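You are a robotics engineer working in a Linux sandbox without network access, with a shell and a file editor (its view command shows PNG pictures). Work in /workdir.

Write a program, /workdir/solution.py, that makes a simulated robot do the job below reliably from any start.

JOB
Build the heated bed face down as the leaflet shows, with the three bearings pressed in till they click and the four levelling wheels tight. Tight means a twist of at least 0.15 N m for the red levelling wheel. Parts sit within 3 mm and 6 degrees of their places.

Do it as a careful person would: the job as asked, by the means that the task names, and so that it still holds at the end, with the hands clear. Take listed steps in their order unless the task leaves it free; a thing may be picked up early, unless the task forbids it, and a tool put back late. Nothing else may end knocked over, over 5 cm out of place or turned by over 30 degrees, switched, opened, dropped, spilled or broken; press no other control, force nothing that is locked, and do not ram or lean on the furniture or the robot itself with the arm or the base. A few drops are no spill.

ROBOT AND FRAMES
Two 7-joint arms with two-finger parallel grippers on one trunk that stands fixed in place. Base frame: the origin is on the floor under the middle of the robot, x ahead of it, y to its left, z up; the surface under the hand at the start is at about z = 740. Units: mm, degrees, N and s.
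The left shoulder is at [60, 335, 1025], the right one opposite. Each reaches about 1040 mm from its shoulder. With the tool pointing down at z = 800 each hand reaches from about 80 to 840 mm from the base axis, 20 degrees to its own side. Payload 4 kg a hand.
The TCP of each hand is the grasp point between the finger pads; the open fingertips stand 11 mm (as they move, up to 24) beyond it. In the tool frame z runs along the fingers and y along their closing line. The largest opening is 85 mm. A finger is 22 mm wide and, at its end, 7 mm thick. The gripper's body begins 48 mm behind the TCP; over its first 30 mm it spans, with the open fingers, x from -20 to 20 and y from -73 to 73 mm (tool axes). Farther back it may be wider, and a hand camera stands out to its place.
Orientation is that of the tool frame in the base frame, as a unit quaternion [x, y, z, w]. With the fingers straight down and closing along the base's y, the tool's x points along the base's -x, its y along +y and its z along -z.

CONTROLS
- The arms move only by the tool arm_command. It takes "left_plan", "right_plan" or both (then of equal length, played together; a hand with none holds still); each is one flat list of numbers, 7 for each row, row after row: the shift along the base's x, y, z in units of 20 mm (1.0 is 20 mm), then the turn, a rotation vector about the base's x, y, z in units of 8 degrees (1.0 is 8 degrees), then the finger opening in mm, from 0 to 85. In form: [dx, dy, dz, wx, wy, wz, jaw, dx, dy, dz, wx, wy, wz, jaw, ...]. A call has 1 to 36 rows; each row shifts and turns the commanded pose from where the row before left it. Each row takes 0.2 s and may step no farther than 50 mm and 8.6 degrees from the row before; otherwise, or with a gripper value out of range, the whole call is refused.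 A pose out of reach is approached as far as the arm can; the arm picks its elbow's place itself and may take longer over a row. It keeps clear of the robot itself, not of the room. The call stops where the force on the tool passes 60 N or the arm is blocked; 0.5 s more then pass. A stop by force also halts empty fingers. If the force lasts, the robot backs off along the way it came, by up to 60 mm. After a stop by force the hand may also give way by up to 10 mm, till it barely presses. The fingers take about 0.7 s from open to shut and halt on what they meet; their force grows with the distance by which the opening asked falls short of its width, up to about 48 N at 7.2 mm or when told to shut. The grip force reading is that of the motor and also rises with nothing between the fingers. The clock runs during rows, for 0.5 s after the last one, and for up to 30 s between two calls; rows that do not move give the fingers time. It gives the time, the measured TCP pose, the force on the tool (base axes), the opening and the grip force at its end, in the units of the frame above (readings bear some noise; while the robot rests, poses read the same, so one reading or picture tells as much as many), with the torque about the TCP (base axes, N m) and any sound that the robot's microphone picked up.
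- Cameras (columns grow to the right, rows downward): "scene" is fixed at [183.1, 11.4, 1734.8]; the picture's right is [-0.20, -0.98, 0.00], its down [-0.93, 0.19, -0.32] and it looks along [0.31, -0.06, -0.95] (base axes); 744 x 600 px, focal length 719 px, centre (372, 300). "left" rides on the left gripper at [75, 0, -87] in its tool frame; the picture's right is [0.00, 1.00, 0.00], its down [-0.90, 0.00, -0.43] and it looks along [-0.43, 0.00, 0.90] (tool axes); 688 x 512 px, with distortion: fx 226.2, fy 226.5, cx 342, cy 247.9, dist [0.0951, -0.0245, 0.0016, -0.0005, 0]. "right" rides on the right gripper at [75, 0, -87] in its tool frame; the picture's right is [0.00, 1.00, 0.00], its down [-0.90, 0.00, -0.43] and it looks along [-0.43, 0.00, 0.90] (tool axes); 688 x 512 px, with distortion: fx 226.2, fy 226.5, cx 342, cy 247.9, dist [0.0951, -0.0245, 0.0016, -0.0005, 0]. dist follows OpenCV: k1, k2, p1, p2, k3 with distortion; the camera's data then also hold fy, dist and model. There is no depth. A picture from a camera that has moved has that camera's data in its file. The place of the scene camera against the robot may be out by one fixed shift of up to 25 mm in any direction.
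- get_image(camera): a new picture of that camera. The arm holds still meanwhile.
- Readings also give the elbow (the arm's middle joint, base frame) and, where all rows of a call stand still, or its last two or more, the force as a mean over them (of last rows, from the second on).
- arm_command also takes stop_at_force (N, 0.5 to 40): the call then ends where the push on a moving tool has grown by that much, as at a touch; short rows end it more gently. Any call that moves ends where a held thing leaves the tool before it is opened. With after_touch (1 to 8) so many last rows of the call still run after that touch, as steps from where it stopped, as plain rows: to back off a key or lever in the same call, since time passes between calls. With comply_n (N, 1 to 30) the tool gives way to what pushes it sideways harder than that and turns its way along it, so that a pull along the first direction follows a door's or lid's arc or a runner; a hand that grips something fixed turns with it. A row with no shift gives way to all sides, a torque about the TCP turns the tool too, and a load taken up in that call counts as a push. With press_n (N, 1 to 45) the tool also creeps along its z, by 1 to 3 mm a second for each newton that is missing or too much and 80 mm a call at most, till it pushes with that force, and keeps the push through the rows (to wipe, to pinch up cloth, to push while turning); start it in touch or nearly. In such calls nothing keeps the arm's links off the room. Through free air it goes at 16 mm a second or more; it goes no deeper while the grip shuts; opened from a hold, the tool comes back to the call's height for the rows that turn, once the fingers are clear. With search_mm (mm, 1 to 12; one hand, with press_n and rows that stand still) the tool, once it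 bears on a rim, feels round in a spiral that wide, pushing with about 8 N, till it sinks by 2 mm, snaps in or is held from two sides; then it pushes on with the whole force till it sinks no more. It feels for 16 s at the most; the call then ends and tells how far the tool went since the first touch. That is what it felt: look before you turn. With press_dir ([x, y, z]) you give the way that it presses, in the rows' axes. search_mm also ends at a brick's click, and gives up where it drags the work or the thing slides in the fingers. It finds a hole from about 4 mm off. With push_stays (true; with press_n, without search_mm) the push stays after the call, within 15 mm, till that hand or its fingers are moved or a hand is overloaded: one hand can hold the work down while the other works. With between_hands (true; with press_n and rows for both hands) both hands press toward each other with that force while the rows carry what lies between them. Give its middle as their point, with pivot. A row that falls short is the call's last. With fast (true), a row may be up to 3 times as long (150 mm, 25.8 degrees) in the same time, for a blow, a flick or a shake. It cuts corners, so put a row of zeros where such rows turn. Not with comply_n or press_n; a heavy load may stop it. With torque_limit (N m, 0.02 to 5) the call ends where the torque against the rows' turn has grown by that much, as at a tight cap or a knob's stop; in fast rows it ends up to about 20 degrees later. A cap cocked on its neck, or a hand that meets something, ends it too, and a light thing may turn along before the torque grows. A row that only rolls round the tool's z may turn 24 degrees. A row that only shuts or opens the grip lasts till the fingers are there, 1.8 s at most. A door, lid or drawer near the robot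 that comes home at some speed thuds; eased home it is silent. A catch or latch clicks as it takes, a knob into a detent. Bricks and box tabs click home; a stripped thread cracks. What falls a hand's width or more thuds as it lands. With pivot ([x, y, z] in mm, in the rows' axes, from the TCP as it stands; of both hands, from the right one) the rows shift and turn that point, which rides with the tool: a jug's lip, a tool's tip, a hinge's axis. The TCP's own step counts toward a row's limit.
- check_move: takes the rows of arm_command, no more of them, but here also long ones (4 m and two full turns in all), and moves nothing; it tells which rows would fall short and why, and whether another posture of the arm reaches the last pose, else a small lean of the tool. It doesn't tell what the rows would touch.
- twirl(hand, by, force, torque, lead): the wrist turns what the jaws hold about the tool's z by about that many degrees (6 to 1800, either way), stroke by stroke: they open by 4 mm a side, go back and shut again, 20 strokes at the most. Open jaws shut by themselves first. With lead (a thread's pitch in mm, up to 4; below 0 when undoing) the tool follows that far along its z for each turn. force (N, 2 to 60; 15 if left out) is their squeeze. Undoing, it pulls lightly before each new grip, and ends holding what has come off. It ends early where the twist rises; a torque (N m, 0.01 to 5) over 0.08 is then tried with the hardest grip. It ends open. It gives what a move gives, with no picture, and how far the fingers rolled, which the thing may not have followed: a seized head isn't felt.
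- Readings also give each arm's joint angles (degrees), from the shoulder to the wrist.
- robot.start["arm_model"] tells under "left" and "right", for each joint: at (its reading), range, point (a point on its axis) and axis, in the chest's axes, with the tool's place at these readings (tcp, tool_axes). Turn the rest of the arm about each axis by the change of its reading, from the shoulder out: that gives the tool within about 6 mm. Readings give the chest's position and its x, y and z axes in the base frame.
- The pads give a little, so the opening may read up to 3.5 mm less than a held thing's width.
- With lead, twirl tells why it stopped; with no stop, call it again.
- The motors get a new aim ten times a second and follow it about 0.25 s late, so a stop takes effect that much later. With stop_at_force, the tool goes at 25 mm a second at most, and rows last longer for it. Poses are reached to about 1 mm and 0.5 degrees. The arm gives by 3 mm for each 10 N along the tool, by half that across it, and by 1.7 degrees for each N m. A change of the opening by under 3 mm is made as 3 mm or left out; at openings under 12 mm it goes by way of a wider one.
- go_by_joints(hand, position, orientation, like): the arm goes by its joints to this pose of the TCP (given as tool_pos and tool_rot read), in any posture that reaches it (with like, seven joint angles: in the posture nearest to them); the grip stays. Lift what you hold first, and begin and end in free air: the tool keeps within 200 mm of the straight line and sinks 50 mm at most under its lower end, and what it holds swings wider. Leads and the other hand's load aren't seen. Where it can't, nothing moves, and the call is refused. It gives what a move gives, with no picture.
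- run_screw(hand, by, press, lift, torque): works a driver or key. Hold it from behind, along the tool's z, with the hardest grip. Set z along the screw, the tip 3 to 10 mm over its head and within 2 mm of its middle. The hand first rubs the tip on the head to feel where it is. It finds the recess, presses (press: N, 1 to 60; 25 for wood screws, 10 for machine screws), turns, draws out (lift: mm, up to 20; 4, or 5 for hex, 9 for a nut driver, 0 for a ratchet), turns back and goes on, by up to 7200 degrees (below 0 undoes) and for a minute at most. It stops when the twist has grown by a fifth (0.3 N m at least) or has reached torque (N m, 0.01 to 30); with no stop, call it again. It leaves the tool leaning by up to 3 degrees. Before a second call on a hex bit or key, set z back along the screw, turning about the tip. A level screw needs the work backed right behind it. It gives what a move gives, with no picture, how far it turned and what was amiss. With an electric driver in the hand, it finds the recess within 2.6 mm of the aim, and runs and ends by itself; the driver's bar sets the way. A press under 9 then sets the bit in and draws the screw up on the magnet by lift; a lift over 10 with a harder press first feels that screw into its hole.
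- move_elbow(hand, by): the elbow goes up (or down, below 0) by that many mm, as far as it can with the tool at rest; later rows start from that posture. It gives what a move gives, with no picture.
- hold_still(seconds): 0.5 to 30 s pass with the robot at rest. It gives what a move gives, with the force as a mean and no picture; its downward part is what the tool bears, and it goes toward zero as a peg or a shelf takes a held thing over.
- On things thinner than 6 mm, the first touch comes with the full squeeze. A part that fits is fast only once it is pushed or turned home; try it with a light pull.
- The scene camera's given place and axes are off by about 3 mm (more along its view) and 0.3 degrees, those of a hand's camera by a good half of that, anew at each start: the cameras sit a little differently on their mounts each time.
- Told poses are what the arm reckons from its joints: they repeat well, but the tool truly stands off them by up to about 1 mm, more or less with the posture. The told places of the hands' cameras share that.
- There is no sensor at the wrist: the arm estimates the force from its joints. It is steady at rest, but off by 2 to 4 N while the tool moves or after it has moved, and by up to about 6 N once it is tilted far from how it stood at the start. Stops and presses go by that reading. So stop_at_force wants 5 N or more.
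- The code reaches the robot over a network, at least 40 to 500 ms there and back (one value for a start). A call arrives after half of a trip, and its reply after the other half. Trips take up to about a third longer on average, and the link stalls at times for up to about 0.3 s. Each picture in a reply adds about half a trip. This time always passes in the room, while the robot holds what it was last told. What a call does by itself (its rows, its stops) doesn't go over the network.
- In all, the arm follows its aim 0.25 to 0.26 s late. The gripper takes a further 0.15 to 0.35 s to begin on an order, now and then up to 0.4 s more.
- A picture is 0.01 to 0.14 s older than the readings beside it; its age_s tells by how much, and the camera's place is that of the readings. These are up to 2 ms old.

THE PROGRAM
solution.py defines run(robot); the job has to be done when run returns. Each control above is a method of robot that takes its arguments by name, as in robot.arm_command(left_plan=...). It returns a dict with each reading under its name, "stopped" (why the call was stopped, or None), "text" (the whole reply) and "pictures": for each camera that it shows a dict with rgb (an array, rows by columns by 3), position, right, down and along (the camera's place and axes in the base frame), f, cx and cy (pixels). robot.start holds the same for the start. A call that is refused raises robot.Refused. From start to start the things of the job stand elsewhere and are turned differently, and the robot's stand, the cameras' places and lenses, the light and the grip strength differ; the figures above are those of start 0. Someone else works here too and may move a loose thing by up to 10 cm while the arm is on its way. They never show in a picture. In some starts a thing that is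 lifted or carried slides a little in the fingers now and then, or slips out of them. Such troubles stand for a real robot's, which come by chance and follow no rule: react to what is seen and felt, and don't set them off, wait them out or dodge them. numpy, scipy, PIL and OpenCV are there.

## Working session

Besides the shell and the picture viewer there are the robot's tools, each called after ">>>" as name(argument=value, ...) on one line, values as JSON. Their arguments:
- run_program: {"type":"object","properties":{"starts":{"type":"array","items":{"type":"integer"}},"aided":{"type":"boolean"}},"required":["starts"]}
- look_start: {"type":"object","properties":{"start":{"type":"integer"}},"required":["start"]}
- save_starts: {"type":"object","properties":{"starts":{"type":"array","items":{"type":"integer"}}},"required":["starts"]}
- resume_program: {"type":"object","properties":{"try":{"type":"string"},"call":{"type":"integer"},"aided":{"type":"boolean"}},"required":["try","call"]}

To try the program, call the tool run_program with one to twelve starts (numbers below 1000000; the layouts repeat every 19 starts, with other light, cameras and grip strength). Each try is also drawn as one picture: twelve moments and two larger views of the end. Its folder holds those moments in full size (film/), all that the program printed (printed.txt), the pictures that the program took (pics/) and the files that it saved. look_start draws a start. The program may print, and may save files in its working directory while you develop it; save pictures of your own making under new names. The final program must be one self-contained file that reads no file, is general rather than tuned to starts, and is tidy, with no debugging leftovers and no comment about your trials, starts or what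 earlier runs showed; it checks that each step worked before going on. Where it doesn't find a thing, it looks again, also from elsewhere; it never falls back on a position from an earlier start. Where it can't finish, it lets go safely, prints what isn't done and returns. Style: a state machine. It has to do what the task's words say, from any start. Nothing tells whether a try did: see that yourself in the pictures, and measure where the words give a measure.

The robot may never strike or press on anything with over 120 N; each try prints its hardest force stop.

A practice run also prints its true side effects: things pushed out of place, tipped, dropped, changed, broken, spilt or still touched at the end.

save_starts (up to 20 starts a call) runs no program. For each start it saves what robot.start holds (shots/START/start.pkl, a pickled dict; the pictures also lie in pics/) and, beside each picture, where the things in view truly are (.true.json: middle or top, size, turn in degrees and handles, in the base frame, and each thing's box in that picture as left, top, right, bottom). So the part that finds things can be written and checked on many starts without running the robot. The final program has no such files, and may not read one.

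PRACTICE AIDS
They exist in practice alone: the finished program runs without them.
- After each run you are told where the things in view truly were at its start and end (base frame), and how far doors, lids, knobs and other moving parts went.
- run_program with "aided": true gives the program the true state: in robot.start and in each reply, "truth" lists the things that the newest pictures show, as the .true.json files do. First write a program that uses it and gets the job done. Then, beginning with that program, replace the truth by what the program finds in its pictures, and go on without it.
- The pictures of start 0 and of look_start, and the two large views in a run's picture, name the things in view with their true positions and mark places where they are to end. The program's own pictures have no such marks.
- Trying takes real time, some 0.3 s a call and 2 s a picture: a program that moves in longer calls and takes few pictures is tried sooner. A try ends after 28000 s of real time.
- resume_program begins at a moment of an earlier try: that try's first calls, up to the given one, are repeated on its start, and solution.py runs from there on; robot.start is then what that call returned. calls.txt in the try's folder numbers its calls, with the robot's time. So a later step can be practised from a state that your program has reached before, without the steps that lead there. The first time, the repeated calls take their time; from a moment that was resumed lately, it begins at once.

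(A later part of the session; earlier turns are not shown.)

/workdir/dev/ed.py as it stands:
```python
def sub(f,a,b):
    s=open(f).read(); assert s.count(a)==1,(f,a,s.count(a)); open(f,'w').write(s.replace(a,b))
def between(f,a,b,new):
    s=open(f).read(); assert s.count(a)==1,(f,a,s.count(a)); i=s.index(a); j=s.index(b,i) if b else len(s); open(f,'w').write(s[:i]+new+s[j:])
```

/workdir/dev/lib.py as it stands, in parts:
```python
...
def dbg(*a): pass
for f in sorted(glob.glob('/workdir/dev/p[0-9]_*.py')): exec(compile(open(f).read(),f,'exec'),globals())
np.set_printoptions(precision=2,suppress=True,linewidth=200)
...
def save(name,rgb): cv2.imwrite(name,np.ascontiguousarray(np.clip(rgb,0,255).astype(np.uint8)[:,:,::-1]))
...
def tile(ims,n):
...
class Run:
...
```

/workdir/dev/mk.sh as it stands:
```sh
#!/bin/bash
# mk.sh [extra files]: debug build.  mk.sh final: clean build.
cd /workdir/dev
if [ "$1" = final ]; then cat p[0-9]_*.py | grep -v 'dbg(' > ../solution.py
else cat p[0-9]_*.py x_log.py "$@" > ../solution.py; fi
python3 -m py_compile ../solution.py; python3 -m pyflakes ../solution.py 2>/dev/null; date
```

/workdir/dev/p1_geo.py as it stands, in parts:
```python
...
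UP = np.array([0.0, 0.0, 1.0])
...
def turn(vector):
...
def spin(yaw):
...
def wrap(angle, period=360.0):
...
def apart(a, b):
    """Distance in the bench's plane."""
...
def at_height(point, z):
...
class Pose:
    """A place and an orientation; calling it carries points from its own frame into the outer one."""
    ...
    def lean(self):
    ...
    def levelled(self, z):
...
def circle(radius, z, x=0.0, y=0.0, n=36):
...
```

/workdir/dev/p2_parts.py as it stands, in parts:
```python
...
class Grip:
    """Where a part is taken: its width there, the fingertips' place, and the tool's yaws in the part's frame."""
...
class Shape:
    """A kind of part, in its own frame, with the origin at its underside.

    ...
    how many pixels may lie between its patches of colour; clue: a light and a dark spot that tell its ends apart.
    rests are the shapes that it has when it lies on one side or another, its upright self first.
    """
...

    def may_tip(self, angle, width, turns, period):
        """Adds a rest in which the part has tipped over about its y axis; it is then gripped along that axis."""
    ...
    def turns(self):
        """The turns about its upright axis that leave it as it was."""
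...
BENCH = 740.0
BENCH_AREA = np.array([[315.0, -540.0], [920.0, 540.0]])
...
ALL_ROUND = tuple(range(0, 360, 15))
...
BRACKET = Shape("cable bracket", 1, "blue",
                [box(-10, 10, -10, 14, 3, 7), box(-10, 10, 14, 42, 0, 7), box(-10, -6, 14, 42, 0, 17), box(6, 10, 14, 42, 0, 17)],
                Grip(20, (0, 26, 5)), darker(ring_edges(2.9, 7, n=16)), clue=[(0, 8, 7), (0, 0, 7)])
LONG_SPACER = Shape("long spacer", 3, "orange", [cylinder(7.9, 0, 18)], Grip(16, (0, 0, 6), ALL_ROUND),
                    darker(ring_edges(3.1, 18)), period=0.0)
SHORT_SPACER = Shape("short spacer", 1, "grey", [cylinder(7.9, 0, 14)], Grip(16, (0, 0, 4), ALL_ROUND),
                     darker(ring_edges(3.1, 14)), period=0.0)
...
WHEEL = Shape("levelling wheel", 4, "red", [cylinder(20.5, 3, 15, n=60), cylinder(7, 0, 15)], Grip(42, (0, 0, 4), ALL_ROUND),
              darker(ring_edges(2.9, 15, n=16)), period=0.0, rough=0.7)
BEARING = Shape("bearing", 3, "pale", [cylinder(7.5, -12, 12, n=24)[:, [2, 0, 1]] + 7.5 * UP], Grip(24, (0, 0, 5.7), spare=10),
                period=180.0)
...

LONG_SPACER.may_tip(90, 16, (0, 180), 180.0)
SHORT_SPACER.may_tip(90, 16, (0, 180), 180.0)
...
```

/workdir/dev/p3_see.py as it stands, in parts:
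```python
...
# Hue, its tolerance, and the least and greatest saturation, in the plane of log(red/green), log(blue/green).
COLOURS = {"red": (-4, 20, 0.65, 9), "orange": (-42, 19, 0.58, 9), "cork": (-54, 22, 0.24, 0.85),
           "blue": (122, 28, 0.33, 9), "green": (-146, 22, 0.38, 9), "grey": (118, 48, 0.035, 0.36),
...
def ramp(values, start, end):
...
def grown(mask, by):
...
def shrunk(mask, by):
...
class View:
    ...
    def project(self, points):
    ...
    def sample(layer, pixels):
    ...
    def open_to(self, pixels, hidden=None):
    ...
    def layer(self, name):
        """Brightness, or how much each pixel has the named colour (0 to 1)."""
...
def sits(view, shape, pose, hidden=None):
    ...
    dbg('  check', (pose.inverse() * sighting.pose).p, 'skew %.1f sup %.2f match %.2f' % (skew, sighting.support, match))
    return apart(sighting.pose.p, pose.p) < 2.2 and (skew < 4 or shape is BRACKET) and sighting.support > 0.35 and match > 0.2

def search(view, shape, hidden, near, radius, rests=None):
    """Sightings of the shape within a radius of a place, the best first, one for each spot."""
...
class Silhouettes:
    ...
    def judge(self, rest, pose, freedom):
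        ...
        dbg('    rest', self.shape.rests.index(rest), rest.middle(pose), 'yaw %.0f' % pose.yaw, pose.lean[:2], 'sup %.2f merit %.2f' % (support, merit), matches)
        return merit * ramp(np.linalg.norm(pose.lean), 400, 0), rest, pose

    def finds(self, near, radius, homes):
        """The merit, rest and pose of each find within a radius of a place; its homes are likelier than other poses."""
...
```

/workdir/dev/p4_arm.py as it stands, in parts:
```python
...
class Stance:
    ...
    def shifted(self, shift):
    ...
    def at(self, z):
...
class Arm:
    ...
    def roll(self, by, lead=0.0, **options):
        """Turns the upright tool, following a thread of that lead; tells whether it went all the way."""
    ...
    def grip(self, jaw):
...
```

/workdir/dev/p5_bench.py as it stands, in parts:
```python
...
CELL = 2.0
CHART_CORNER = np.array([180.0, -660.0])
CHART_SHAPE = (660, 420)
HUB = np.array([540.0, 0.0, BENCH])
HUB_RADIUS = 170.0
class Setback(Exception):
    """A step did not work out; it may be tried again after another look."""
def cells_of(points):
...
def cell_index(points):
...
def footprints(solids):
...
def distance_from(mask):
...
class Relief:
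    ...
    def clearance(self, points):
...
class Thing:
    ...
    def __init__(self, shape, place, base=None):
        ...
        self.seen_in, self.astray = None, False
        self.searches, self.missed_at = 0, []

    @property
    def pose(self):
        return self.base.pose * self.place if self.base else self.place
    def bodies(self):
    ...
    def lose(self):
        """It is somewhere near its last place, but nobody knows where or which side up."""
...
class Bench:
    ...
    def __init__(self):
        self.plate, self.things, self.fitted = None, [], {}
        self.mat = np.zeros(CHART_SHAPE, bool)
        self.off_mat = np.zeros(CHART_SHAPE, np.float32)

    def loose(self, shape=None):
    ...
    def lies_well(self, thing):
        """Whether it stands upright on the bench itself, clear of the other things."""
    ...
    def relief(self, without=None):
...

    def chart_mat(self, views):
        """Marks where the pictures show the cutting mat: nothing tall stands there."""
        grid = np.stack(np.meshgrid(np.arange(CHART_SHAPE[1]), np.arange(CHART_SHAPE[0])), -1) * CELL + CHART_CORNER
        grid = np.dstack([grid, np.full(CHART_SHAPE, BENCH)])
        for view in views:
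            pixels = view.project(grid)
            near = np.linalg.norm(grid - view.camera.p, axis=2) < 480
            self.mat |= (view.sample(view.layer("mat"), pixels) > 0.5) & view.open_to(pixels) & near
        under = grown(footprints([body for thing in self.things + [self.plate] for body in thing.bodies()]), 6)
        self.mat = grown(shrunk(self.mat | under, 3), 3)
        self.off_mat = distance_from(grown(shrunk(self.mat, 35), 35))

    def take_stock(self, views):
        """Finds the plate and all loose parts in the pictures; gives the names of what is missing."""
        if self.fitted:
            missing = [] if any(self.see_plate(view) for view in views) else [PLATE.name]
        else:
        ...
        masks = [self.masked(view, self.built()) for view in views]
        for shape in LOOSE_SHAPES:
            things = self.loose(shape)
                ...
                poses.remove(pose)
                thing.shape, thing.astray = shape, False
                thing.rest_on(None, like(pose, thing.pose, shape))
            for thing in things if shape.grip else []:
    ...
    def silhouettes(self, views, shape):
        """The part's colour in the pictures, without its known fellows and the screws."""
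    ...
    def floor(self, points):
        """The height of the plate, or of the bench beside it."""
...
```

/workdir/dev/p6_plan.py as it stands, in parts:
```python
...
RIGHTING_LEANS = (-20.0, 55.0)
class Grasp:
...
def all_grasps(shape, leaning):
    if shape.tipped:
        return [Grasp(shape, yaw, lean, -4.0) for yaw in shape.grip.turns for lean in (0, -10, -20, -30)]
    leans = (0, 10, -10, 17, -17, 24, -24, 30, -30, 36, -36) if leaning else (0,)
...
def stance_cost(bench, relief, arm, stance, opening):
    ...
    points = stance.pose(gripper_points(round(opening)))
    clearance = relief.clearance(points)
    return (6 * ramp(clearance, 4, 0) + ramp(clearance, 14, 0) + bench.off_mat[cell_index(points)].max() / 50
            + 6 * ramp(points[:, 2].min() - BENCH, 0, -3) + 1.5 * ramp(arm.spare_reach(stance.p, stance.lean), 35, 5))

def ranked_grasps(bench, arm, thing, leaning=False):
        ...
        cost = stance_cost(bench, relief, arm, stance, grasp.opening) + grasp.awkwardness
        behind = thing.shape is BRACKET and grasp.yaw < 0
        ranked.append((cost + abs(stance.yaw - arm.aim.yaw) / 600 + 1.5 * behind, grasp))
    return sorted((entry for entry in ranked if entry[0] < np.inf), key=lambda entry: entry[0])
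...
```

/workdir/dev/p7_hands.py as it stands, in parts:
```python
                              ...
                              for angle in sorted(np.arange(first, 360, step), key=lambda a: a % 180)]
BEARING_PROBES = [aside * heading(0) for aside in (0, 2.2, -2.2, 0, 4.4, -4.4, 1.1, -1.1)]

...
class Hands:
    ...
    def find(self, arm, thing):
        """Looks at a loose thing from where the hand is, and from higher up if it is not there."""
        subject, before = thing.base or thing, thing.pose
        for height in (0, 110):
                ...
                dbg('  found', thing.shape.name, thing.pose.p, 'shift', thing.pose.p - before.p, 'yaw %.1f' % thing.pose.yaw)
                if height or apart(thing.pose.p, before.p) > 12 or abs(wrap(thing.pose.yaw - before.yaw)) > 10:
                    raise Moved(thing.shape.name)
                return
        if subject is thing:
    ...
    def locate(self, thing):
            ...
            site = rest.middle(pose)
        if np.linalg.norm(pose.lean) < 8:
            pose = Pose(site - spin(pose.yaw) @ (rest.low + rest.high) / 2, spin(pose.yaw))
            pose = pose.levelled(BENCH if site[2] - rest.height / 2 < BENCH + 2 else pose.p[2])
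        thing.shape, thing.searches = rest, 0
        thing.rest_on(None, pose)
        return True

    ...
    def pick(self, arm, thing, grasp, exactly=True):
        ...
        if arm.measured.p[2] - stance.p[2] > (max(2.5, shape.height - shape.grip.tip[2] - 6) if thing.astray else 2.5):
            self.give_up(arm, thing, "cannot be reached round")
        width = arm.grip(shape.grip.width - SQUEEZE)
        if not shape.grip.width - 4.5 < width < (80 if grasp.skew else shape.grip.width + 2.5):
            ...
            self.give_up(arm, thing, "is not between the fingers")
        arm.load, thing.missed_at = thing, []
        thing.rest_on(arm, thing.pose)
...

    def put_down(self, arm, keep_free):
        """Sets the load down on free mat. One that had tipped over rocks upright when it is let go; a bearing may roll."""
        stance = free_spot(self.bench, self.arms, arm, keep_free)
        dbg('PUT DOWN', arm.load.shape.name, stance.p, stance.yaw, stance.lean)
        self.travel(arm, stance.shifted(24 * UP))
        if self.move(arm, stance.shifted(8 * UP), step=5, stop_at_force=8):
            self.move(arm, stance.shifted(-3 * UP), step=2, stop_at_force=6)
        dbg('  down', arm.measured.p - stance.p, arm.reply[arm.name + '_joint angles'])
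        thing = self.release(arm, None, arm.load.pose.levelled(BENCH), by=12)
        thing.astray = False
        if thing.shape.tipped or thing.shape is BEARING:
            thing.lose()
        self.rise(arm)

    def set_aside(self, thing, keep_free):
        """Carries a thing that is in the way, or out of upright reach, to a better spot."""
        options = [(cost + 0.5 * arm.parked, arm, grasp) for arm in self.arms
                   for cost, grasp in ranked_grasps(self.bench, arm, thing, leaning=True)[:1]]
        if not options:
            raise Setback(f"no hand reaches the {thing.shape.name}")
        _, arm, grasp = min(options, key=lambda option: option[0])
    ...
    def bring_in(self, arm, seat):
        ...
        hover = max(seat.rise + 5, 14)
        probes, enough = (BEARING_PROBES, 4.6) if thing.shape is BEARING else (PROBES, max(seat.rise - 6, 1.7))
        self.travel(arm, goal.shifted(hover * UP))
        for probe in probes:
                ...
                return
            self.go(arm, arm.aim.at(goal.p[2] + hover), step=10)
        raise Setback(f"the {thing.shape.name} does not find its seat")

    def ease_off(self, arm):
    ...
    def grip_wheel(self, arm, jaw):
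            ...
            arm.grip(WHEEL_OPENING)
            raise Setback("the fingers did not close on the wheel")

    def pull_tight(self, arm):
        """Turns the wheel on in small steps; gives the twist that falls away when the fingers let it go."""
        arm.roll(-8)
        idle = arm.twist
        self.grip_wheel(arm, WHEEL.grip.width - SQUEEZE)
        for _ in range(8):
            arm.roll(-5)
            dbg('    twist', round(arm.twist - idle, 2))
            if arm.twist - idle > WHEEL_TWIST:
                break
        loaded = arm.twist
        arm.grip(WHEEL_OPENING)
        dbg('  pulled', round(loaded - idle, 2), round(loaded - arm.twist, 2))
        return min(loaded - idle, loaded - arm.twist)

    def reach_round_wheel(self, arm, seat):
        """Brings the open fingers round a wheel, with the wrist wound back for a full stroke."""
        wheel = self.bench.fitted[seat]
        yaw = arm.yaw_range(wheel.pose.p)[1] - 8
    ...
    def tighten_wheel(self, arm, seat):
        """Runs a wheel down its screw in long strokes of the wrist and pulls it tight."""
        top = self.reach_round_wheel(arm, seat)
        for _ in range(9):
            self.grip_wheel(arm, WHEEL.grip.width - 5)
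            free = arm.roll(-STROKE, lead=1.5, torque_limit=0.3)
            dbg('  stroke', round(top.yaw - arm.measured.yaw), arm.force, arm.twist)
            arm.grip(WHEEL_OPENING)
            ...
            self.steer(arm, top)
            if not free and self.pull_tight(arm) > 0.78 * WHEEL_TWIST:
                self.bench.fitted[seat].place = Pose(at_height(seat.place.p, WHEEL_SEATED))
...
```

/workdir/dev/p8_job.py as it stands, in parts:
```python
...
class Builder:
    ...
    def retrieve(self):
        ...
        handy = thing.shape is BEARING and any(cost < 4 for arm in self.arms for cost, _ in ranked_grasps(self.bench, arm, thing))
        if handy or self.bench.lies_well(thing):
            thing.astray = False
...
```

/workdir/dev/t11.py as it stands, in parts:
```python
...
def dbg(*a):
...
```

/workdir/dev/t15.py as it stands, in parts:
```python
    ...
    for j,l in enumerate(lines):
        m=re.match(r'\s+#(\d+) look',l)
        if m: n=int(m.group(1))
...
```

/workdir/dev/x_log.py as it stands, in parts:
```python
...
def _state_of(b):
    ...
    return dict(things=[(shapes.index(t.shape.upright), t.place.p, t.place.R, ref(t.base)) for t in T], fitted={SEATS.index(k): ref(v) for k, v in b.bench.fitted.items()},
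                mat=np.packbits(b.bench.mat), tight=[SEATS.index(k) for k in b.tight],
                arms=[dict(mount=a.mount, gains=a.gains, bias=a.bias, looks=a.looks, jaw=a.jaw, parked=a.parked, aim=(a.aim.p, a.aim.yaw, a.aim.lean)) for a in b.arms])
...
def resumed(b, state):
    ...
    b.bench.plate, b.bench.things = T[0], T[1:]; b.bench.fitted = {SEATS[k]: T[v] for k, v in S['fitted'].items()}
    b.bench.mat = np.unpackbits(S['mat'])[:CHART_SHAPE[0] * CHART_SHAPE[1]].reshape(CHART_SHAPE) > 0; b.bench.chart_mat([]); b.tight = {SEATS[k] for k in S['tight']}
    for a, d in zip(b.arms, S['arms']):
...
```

```bash
cd /workdir/dev && mkdir -p old/v22 && cp p*.py old/v22/ && cat > /tmp/e.py <<'E'
import sys; sys.path.insert(0,'/workdir/dev')
from ed import *
# parts
between('p2_parts.py','    def may_tip(','    @property\n    def tipped','''    def tipped_over(self, angle, width, turns, period, tip=(0, 0, 2)):
        """The shape that the part has after tipping over about its y axis; it is then gripped along that axis."""
        solids = [solid @ turn([0, angle, 0]).T for solid in self.solids]
        low, high = np.vstack(solids).min(0), np.vstack(solids).max(0)
        solids = [solid - at_height((low + high) / 2, low[2]) for solid in solids]
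        rest = Shape(self.name, 0, self.colour, solids, Grip(width, tip, turns), period=period, rough=self.rough)
        rest.upright = self
        return rest

''')
between('p2_parts.py','LONG_SPACER.may_tip','LOOSE_SHAPES','''WHEEL_ON_RIM = WHEEL.tipped_over(-90, 42, (0,), 360.0, tip=(5, 0, 13))
WHEEL_UPTURNED = WHEEL.tipped_over(180, 42, ALL_ROUND, 0.0)
WHEEL.rests.append(WHEEL_ON_RIM)
LONG_SPACER.rests.append(LONG_SPACER.tipped_over(90, 16, (0, 180), 180.0))
SHORT_SPACER.rests.append(SHORT_SPACER.tipped_over(90, 16, (0, 180), 180.0))
BRACKET.rests += [BRACKET.tipped_over(angle, 52, turns, 360.0) for angle, turns in ((-90, (0,)), (90, (180,)), (180, (0, 180)))]

''')
sub('p2_parts.py','rests are the shapes that it has when it lies on one side or another, its upright self first.','rests are the outlines that it has when it lies on one side or another, its upright self first.')
# pictures
sub('p3_see.py','"red": (-4, 20, 0.65, 9)','"red": (-4, 20, 0.42, 9)')
sub('p3_see.py','sighting.support > 0.35 and match > 0.2','sighting.support > 0.35 and match > 0.12')
# bench
sub('p5_bench.py','self.searches, self.missed_at = 0, []','self.searches, self.missed_at, self.blocked_yaws = 0, [], []')
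sub('p5_bench.py','''        self.mat = np.zeros(CHART_SHAPE, bool)
        self.off_mat = np.zeros(CHART_SHAPE, np.float32)
''','''        self.mat, self.bare = np.zeros((2, *CHART_SHAPE), bool)
        self.off_mat, self.foreign = np.zeros((2, *CHART_SHAPE), np.float32)
''')
between('p5_bench.py','    def chart_mat(','    def take_stock','''    def chart_mat(self, views):
        """Marks where the pictures show the cutting mat or the bare bench; anywhere else something foreign may stand."""
        grid = np.stack(np.meshgrid(np.arange(CHART_SHAPE[1]), np.arange(CHART_SHAPE[0])), -1) * CELL + CHART_CORNER
        grid = np.dstack([grid, np.full(CHART_SHAPE, BENCH)])
        for view in views:
            pixels = view.project(grid)
            shown = view.open_to(pixels) & (np.linalg.norm(grid - view.camera.p, axis=2) < 480)
            self.mat |= shown & (view.sample(view.layer("mat"), pixels) > 0.5)
            self.bare |= shown & (view.sample(view.layer("wood"), pixels) > 0.5)
        under = grown(footprints([body for thing in self.things + [self.plate] for body in thing.bodies()]), 6)
        self.mat = grown(shrunk(self.mat | under, 3), 3)
        self.off_mat = distance_from(grown(shrunk(self.mat, 35), 35))
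        unknown = ~self.mat & ~self.bare & (grid[..., 0] > BENCH_AREA[0, 0])
        self.foreign = ramp(distance_from(shrunk(unknown, 6)), 20, 12)

''')
sub('p5_bench.py','''                thing.shape, thing.astray = shape, False
''','''                # From afar, a wheel that has fallen looks the same either side up.
                thing.shape, thing.astray = shape, thing.astray and shape is WHEEL and thing.searches < 3
''')
# plan
sub('p6_plan.py','''    if shape.tipped:
        return [Grasp(shape, yaw, lean, -4.0)''','''    if shape is WHEEL_UPTURNED:
        return [Grasp(shape, yaw, RIGHTING_LEANS[1] - 88, 6.0) for yaw in shape.grip.turns]
    if shape.tipped:
        return [Grasp(shape, yaw, lean, -4.0)''')
sub('p6_plan.py','''    clearance = relief.clearance(points)
    return (6 * ramp(clearance, 4, 0) + ramp(clearance, 14, 0) + bench.off_mat[cell_index(points)].max() / 50
''','''    clearance, cells = relief.clearance(points), cell_index(points)
    foreign = (bench.foreign[cells] * ramp(points[:, 2] - BENCH, 90, 40)).max()
    return (6 * ramp(clearance, 4, 0) + ramp(clearance, 14, 0) + bench.off_mat[cells].max() / 50 + 3 * foreign
''')
sub('p6_plan.py','''        behind = thing.shape is BRACKET and grasp.yaw < 0
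''','''        cost += sum(2 * ramp(abs(wrap(stance.yaw - yaw, period)), period / 3, 15) for yaw in thing.blocked_yaws for period in (180, 360))
        behind = thing.shape is BRACKET and grasp.yaw < 0
''')
# hands
f='p7_hands.py'
sub(f,'(0, 2.2, -2.2, 0, 4.4, -4.4, 1.1, -1.1)','(0, 0, 2.2, -2.2, 0, 4.4, -4.4, 1.1, -1.1)')
sub(f,'subject, before = thing.base or thing, thing.pose','subject, before, low = thing.base or thing, thing.pose, arm.aim')
sub(f,'''                if height or apart(thing.pose.p, before.p) > 12 or abs(wrap(thing.pose.yaw - before.yaw)) > 10:
                    raise Moved(thing.shape.name)
''','''                turned = abs(wrap(thing.pose.yaw - before.yaw)) if thing.shape.period else 0.0
                if apart(thing.pose.p, before.p) > 12 or turned > 10:
                    raise Moved(thing.shape.name)
                if height:
                    self.go(arm, low)
''')
sub(f,'''        if np.linalg.norm(pose.lean) < 8:
''','''        if np.linalg.norm(pose.lean) < 8:
            # An upright wheel stands on its boss, which lifts its disc by 3 mm.
            if rest is WHEEL and site[2] - self.bench.floor(site) < WHEEL.height / 2 - 1.5:
                rest = WHEEL_UPTURNED
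            dbg('  located', rest.name, site, 'tipped', rest.tipped)
''')
sub(f,'''            self.give_up(arm, thing, "cannot be reached round")
''','''            thing.blocked_yaws.append(stance.yaw)
            self.give_up(arm, thing, "cannot be reached round")
''')
sub(f,'arm.load, thing.missed_at = thing, []','arm.load, thing.missed_at, thing.blocked_yaws = thing, [], []')
between(f,'    def put_down(','    def set_aside','''    def put_down(self, arm, keep_free):
        """Sets the load down on free mat. One that had tipped over rocks upright when it is let go, and a bearing may
        roll, so these are looked for again. An upturned wheel is righted in two quarter turns."""
        stance = free_spot(self.bench, self.arms, arm, keep_free)
        dbg('PUT DOWN', arm.load.shape.name, stance.p, stance.yaw, stance.lean)
        self.travel(arm, stance.shifted(24 * UP))
        if self.move(arm, stance.shifted(8 * UP), step=5, stop_at_force=8):
            self.move(arm, stance.shifted(-3 * UP), step=2, stop_at_force=6)
        dbg('  down', arm.measured.p - stance.p, arm.reply[arm.name + '_joint angles'])
        shape, middle = arm.load.shape, arm.load.shape.middle(arm.load.pose)
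        thing = self.release(arm, None, arm.load.pose.levelled(BENCH), by=12)
        thing.astray = thing.astray and shape is WHEEL
        if shape.tipped or shape is BEARING:
            thing.lose()
        self.rise(arm)
        if shape is WHEEL_UPTURNED:
            thing.shape, thing.place = WHEEL_ON_RIM, Pose(at_height(middle, BENCH), spin(stance.yaw))
            self.set_aside(thing, keep_free)

''')
sub(f,'''        probes, enough = (BEARING_PROBES, 4.6) if thing.shape is BEARING else (PROBES, max(seat.rise - 6, 1.7))
''','''        probes, enough = (BEARING_PROBES, 1.4) if thing.shape is BEARING else (PROBES, max(seat.rise - 6, 1.7))
''')
sub(f,'''                return
            self.go(arm, arm.aim.at(goal.p[2] + hover), step=10)
''','''                return
            enough = 4.6 if thing.shape is BEARING else enough
            self.go(arm, arm.aim.at(goal.p[2] + hover), step=10)
''')
sub(f,'''            raise Setback("the fingers did not close on the wheel")
''','''            raise Setback("the fingers did not close on the wheel")
        return arm.width
''')
between(f,'    def pull_tight(','    def reach_round_wheel','''    def pull_tight(self, arm):
        """Turns the wheel on in small steps with the hardest grip, till the twist rises or the fingers ride up its
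        knurls. The twist reading wanders, so only what falls away on letting go tells whether the wheel is tight."""
        arm.roll(-8)
        idle, narrowest = arm.twist, self.grip_wheel(arm, 0)
        for _ in range(10):
            arm.roll(-5)
            narrowest = min(narrowest, arm.width)
            riding = arm.width > narrowest + 0.6
            dbg('    twist', round(arm.twist - idle, 2), arm.width)
            if riding or arm.twist - idle > WHEEL_TWIST:
                break
        loaded = arm.twist
        arm.grip(WHEEL_OPENING)
        dbg('  pulled', round(loaded - idle, 2), round(loaded - arm.twist, 2), riding)
        return loaded - arm.twist > (0.5 if riding else 0.78) * WHEEL_TWIST

''')
sub(f,'''            self.grip_wheel(arm, WHEEL.grip.width - 5)
            free = arm.roll(-STROKE, lead=1.5, torque_limit=0.3)
''','''            width = self.grip_wheel(arm, WHEEL.grip.width - 5)
            free = arm.roll(top.yaw - STROKE - arm.aim.yaw, lead=1.5, torque_limit=0.3) and abs(arm.width - width) < 0.3
''')
sub(f,'if not free and self.pull_tight(arm) > 0.78 * WHEEL_TWIST:','if not free and self.pull_tight(arm):')
sub(f,'''        top = self.reach_round_wheel(arm, seat)
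        for _ in range(9):''','''        top = self.reach_round_wheel(arm, seat)
        for _ in range(10):''')
# job
sub('p8_job.py','if handy or self.bench.lies_well(thing):','if (handy or self.bench.lies_well(thing)) and not thing.blocked_yaws:')
E
python3 /tmp/e.py && grep -n "may_tip" *.py; cat t11.py | head -30
```

```text
from lib import *
import time,re
# Silhouettes on the calibration views of a run: every loose thing near the plate against the truth
def dbg(*a):
    if os.environ.get('V'): print(*a)
shapes = [PLATE, PAD, BRACKET, LONG_SPACER, SHORT_SPACER, CARRIAGE, WHEEL, BEARING, TRAY]
def bench_of(run,call):
    s=pickle.load(open(f'/workdir/runs/{run}/states.pkl','rb'))[call][1]; B=Bench()
    T=[Thing(shapes[k],Pose(p,R)) for k,p,R,b in s['things']]
    for t,(k,p,R,b) in zip(T,s['things']): t.base=None if b is None or isinstance(b,str) else T[b]
    B.plate,B.things=T[0],T[1:]; B.fitted={SEATS[k]:T[v] for k,v in s["fitted"].items()}; B.mat=np.unpackbits(s["mat"])[:CHART_SHAPE[0]*CHART_SHAPE[1]].reshape(CHART_SHAPE)>0; B.chart_mat([]); return B
if __name__=='__main__':
  for run in sys.argv[1:]:
    R=Run('/workdir/runs/'+run); S=pickle.load(open(f'/workdir/runs/{run}/states.pkl','rb'))
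    c1=min(k for k,v in S.items() if v[0]=='lay_pads'); pics=[i for i in R.pics if i<=c1][-10:]
    B=bench_of(run,c1)
    for t in B.things:
        vs=[v for v in map(R.view,pics) if share_in_sight(v,t.shape,t.pose)>0.9 and np.linalg.norm(v.camera.p-t.pose.p)<300][:4]
        if not t.shape.grip or len(vs)<3: continue
        t.astray=True; t0=time.time(); m,rest,pose=B.silhouettes(vs,t.shape).find(t.pose.p+[20,-15,0],60); t.astray=False
        if pose is None: print(run,t.shape.name,'NONE'); continue
        print(run,t.shape.name,len(vs),'rest',t.shape.rests.index(rest),'err',rest.middle(pose)-t.shape.middle(t.pose),'yaw %.0f'%wrap(pose.yaw-t.pose.yaw,t.shape.period or 1e-3),'lean',pose.lean[:2],'match %.2f'%m,'%.1fs'%(time.time()-t0))
```

```bash
cd /workdir/dev && python3 - <<'E'
from ed import *
sub('p7_hands.py','(0.5 if riding else 0.78)','(0.3 if riding else 0.78)')
sub('x_log.py',"mat=np.packbits(b.bench.mat),","mat=np.packbits(b.bench.mat), bare=np.packbits(b.bench.bare),")
sub('x_log.py',"b.bench.chart_mat([]);","b.bench.bare = np.unpackbits(S['bare'])[:CHART_SHAPE[0] * CHART_SHAPE[1]].reshape(CHART_SHAPE) > 0 if 'bare' in S else ~b.bench.bare; b.bench.chart_mat([]);")
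E
cat > t22.py <<'E'
from lib import *
from t11 import bench_of
ims=[]
for run in sys.argv[1:]:
    R=Run('/workdir/runs/'+run); S=pickle.load(open(f'/workdir/runs/{run}/states.pkl','rb'))
    k=min(k for k in S if S[k][0]=='make_room'); B=bench_of(run,k); B.mat[:]=False
    B.chart_mat([R.view(i) for i in R.pics if i<=k])
    im=np.dstack([B.foreign*200+B.bare*40,B.mat*120+B.bare*40,(B.off_mat==0)*80+B.bare*40]).astype(np.uint8)
    for t in B.things: cv2.circle(im,tuple(cells_of(t.pose.p).astype(int).tolist()),3,(255,255,255),-1)
    ims.append(np.rot90(im[::-1],1))
save('/tmp/a.png',tile(ims,3))
E
python3 t22.py 022_start46 022_start38 022_start39 022_start41 022_start45 022_start47 
grep -h "LOCATE levelling wheel 0 " ../runs/02[012]_*/dbg.txt ../runs/01[89]_*/dbg.txt | cut -c1-100 | head -20; grep -l "LOCATE levelling wheel 0 " ../runs/*/dbg.txt
```

```text
LOCATE levelling wheel 0 [ 453.19 -141.24  749.64] match 0.56 [([409.0, -84.0, 747.0], 78.0, 0), ([4
LOCATE levelling wheel 0 [437.58 -81.68 744.41] match 0.31 []
LOCATE levelling wheel 0 [ 556.79 -116.94  752.74] match 0.43 [([484.0, -46.0, 772.0], -67.0, 180), 
LOCATE levelling wheel 0 [ 685.21 -405.48  748.78] match 0.59 [([483.0, -46.0, 772.0], -67.0, 180), 
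LOCATE levelling wheel 0 [636.99  51.87 774.81] match 0.69 [([588.0, -156.0, 747.0], -175.0, 0), ([6
LOCATE levelling wheel 0 [522.66 -83.82 755.6 ] match 0.63 [([521.0, -82.0, 758.0], 90.0, 48), ([637
LOCATE levelling wheel 0 [ 518.95 -295.4   747.28] match 0.69 [([640.0, 81.0, 775.0], -61.0, 0), ([5
LOCATE levelling wheel 0 [ 437.06 -250.36  747.92] match 0.73 [([640.0, 82.0, 775.0], -61.0, 0), ([5
LOCATE levelling wheel 0 [527.77 -88.19 747.05] match 0.57 [([536.0, -275.0, 747.0], 6.0, 0), ([563.
LOCATE levelling wheel 0 [527.35  99.66 775.33] match 0.53 [([536.0, -275.0, 747.0], 6.0, 0), ([563.
LOCATE levelling wheel 0 [ 551.5  -133.87  748.05] match 0.67 [([536.0, -275.0, 747.0], 6.0, 0), ([5
LOCATE levelling wheel 0 [ 535.   -272.52  746.47] match 0.69 [([535.0, -274.0, 747.0], 10.0, 0), ([
LOCATE levelling wheel 0 [ 476.2  -331.4   748.25] match 0.65 [([466.0, -13.0, 775.0], 78.0, 0), ([4
LOCATE levelling wheel 0 [621.79 -84.69 744.51] match 0.39 [([621.0, -86.0, 747.0], 115.0, 180), ([5
../runs/021_start0/dbg.txt
../runs/021_start14/dbg.txt
../runs/021_start16/dbg.txt
../runs/021_start6/dbg.txt
../runs/022_start38/dbg.txt
../runs/022_start45/dbg.txtTraceback (most recent call last):
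  File "/workdir/dev/t22.py", line 6, in <module>
    k=min(k for k in S if S[k][0]=='make_room'); B=bench_of(run,k); B.mat[:]=False
ValueError: min() iterable argument is empty
```

View /tmp/a.png

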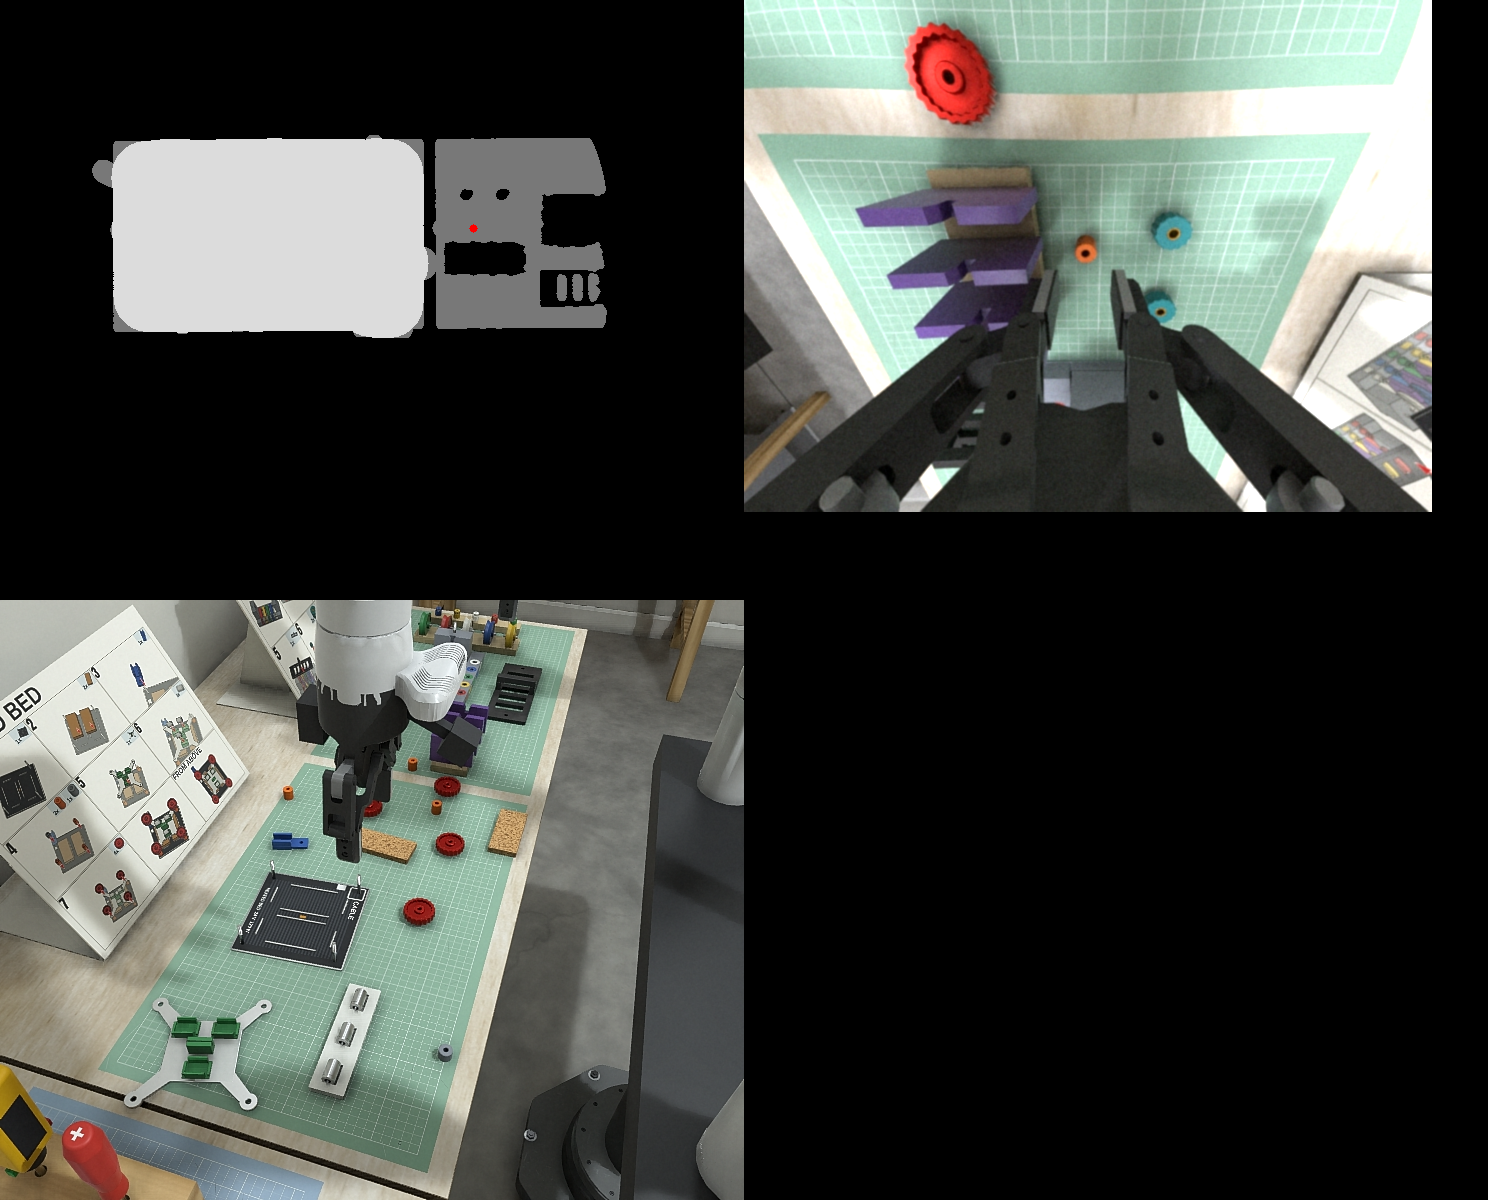

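```bash
cd /workdir/dev && sed -i "s/k=min(k for k in S if S\[k\]\[0\]=='make_room')/k=min(k for k in S if S[k][1]['things'])/" t22.py && python3 t22.py 022_start46 022_start38 022_start39 022_start41 022_start45 022_start47
cat > t23.py <<'E'
from t13 import *
import re,time
for run in ['021_start0','021_start14','021_start16','021_start6','022_start38','022_start45']:
    last=0
    for line in open(f'/workdir/runs/{run}/dbg.txt'):
        m=re.match(r'\s+#(\d+) look',line)
        if m: last=int(m.group(1))
        if line.startswith('LOCATE levelling wheel 0 '):
            P=np.array(re.search(r'\[([^\]]*)\]',line).group(1).split(),float); T=eval(line[line.index('match')+10:])
            R,B,vs=case(run,last)
            t=min([t for t in B.things if t.shape is WHEEL and t not in B.fitted.values()],key=lambda t:apart(t.pose.p,P)); t.astray=True
            for o in B.things:
                if o.shape is WHEEL and o not in B.fitted.values(): o.astray=True
            t0=time.time(); F=list(B.silhouettes(vs,WHEEL).finds(P,28,[]))
            out=[]
            for rest in WHEEL.rests:
                m,r,pose=max([f for f in F if f[1] is rest],key=lambda f:f[0]); out.append('%.2f %s %s'%(m,r.middle(pose),pose.lean[:2].round()))
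            print(run,last,' | '.join(out),min(T,key=lambda t:apart(t[0],P)) if T else None,'%.1f'%(time.time()-t0))
E
python3 t23.py
```

```text
021_start0 451 0.65 [ 452.42 -140.48  747.49] [-0.  2.] | 0.11 [ 451.09 -141.63  758.98] [2. 2.] ([453.0, -140.0, 747.0], 52.0, 0) 0.6
021_start0 497 0.38 [437.2  -81.43 743.78] [2. 3.] | 0.05 [438.14 -82.7  756.09] [1. 1.] None 0.5
021_start0 556 0.51 [ 555.95 -116.03  755.91] [  9. -36.] | 0.48 [ 555.83 -116.1   755.84] [-35.  44.] ([556.0, -119.0, 756.0], 117.0, 39) 1.0
021_start0 611 0.61 [ 684.96 -405.18  748.16] [1. 5.] | 0.52 [ 685.1  -405.39  748.85] [ 53. -57.] ([683.0, -407.0, 747.0], 4.0, 0) 1.0
021_start14 597 0.73 [636.93  51.95 774.53] [-2. -3.] | 0.20 [634.49  52.94 775.9 ] [10.  6.] ([637.0, 52.0, 775.0], 151.0, 0) 2.0
021_start14 644 0.65 [522.69 -83.19 757.81] [38. 31.] | 0.70 [522.79 -83.4  757.89] [-41.  -8.] ([521.0, -82.0, 758.0], 90.0, 48) 1.0
021_start16 1215 0.74 [ 518.75 -295.65  747.53] [-1.  0.] | 0.09 [ 517.73 -296.19  758.77] [-3.  0.] ([519.0, -296.0, 747.0], -41.0, 0) 0.5
021_start16 1261 0.80 [ 436.82 -250.44  747.19] [0. 1.] | 0.08 [ 435.59 -252.21  757.64] [-0.  1.] ([437.0, -251.0, 747.0], 117.0, 0) 0.5
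021_start6 870 0.83 [ 563.06 -127.96  747.69] [ 2. -0.] | 0.22 [ 567.22 -125.93  758.13] [-3. -7.] ([527.0, -88.0, 747.0], -154.0, 0) 1.0
021_start6 913 0.68 [527.24  99.31 774.86] [-0. -2.] | 0.17 [524.84 103.06 776.78] [-1. 21.] ([527.0, 100.0, 775.0], 52.0, 0) 2.0
021_start6 938 0.75 [ 551.42 -133.96  747.37] [2. 2.] | 0.08 [ 552.41 -132.47  757.61] [2. 3.] ([551.0, -136.0, 747.0], 48.0, 0) 0.5
021_start6 981 0.74 [ 534.86 -272.86  747.09] [-2.  0.] | 0.08 [ 535.85 -273.51  757.17] [ 0. -0.] ([535.0, -274.0, 747.0], 10.0, 0) 0.5
022_start38 370 0.73 [ 476.24 -331.47  747.6 ] [-2.  0.] | 0.08 [ 475.25 -332.32  757.78] [3. 0.] ([475.0, -331.0, 747.0], 107.0, 0) 0.5
022_start45 347 0.58 [621.85 -85.32 744.1 ] [-0. -0.] | 0.04 [621.76 -83.47 755.86] [ 3. -1.] ([621.0, -86.0, 747.0], 115.0, 180) 0.5
```

View /tmp/a.png

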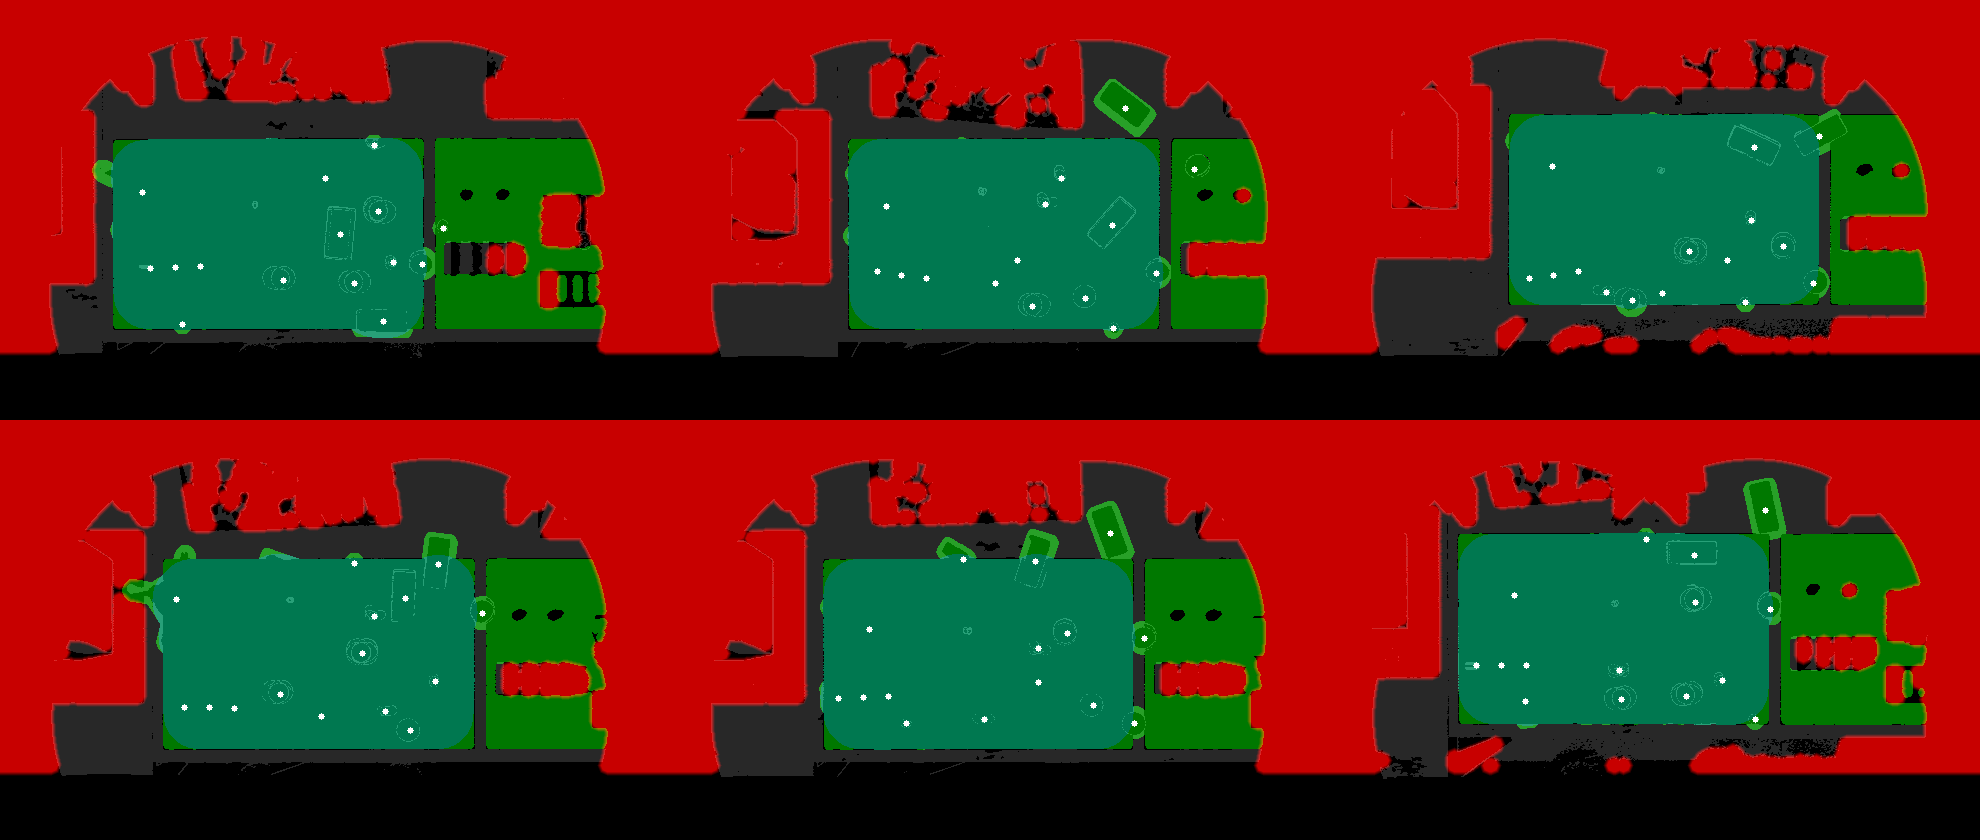

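```bash
cd /workdir/dev && python3 - <<'E'
from ed import *
between('p5_bench.py','        for view in views:\n            pixels = view.project(grid)','        under = grown','''        wood = np.zeros(CHART_SHAPE)
        for view in views:
            pixels = view.project(grid)
            shown = view.open_to(pixels) & (np.linalg.norm(grid - view.camera.p, axis=2) < 480)
            self.mat |= shown & (view.sample(view.layer("mat"), pixels) > 0.5)
            wood += shown * (view.sample(view.layer("wood"), pixels) - 0.55)
        self.bare |= wood > 0
''')
sub('p5_bench.py','(grid[..., 0] > BENCH_AREA[0, 0])','(grid[..., 0] > HUB[0] - HUB_RADIUS)')
sub('p3_see.py','return merit * ramp(np.linalg.norm(pose.lean), 400, 0), rest, pose','return merit * ramp(np.linalg.norm(pose.lean), 150 if rest.tipped else 400, 0), rest, pose')
E
python3 t22.py 022_start46 022_start39 022_start47; grep -n "^== " ../runs/022_start45/dbg.txt | sed -n 18,26p;  grep -n "^== " ../runs/022_start46/dbg.txt | sed -n 6,16p
```

```text
123:== hang_bracket call 139 t=265.2
124:== stack_spacers call 139 t=265.2
138:== stack_spacers call 159 t=298.5
152:== stack_spacers call 178 t=328.5
166:== stack_spacers call 195 t=356.4
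180:== stack_spacers call 214 t=388.9
181:== lower_carriage call 214 t=388.9
195:== lower_carriage call 232 t=416.9
196:== press_bearings call 232 t=416.9
34:== make_room call 41 t=84.5
36:== calibrate_cameras call 41 t=84.5
59:== lay_pads call 63 t=132.6
73:== lay_pads call 82 t=163.9
87:== lay_pads call 98 t=188.3
88:== hang_bracket call 98 t=188.3
102:== hang_bracket call 118 t=220.2
103:== stack_spacers call 118 t=220.2
117:== stack_spacers call 138 t=252.0
122:== recover call 145 t=267.9
123:== retrieve call 145 t=267.9
```

View /tmp/a.png

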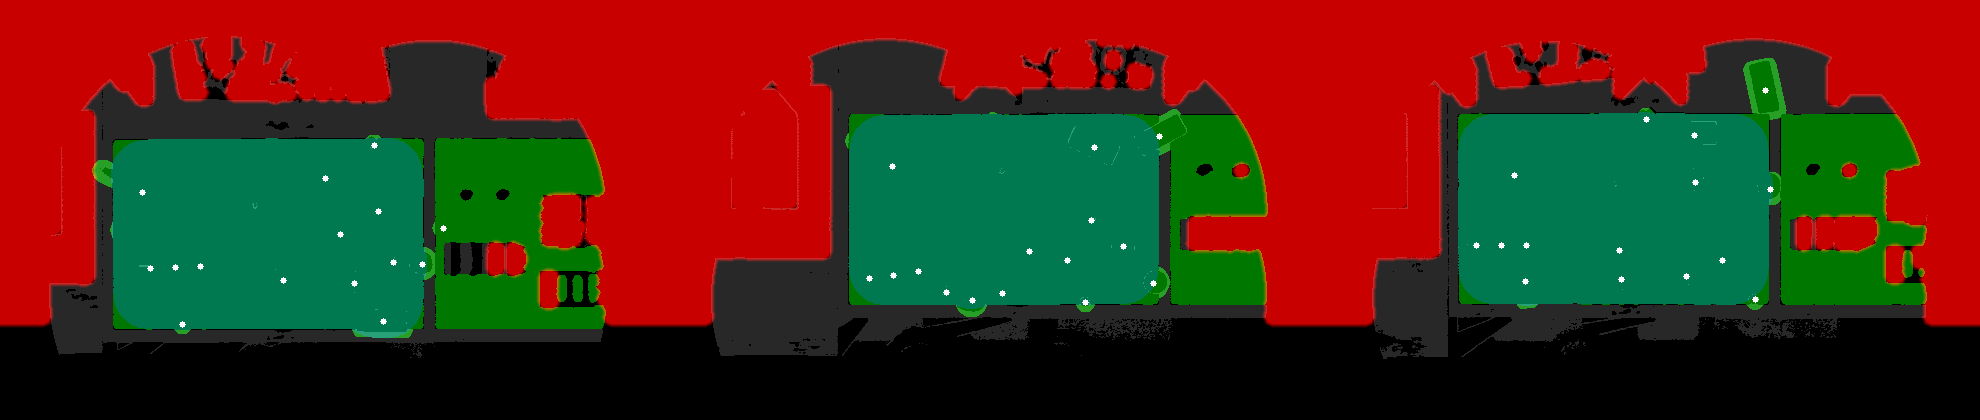

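```bash
cd /workdir/dev && python3 - <<'E'
from ed import *
sub('p5_bench.py','ramp(distance_from(shrunk(unknown, 6)), 20, 12)','ramp(distance_from(shrunk(unknown, 3)), 18, 9)')
E
python3 t22.py 022_start46 022_start39 022_start47; grep -n "^== " ../runs/022_start45/dbg.txt | sed -n 27,36p; cat > x_res.py <<'E'
RESUME=('022_start45', 331, 'start_wheels')
_res0 = resumed
def resumed(b, state):
    s = _res0(b, state)
    t = min([t for t in b.bench.loose(WHEEL)], key=lambda t: apart(t.pose.p, (651.5, -26.9))); t.astray = True
    return s
E
bash mk.sh x_res.py
```

```text
211:== press_bearings call 257 t=451.5
226:== press_bearings call 279 t=487.8
241:== press_bearings call 301 t=520.8
242:== start_wheels call 301 t=520.8
256:== start_wheels call 321 t=549.8
265:== recover call 331 t=572.2
266:== retrieve call 331 t=572.2
288:== retrieve call 347 t=592.4
289:== start_wheels call 347 t=592.4
303:== start_wheels call 364 t=618.0
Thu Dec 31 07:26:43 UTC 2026
```

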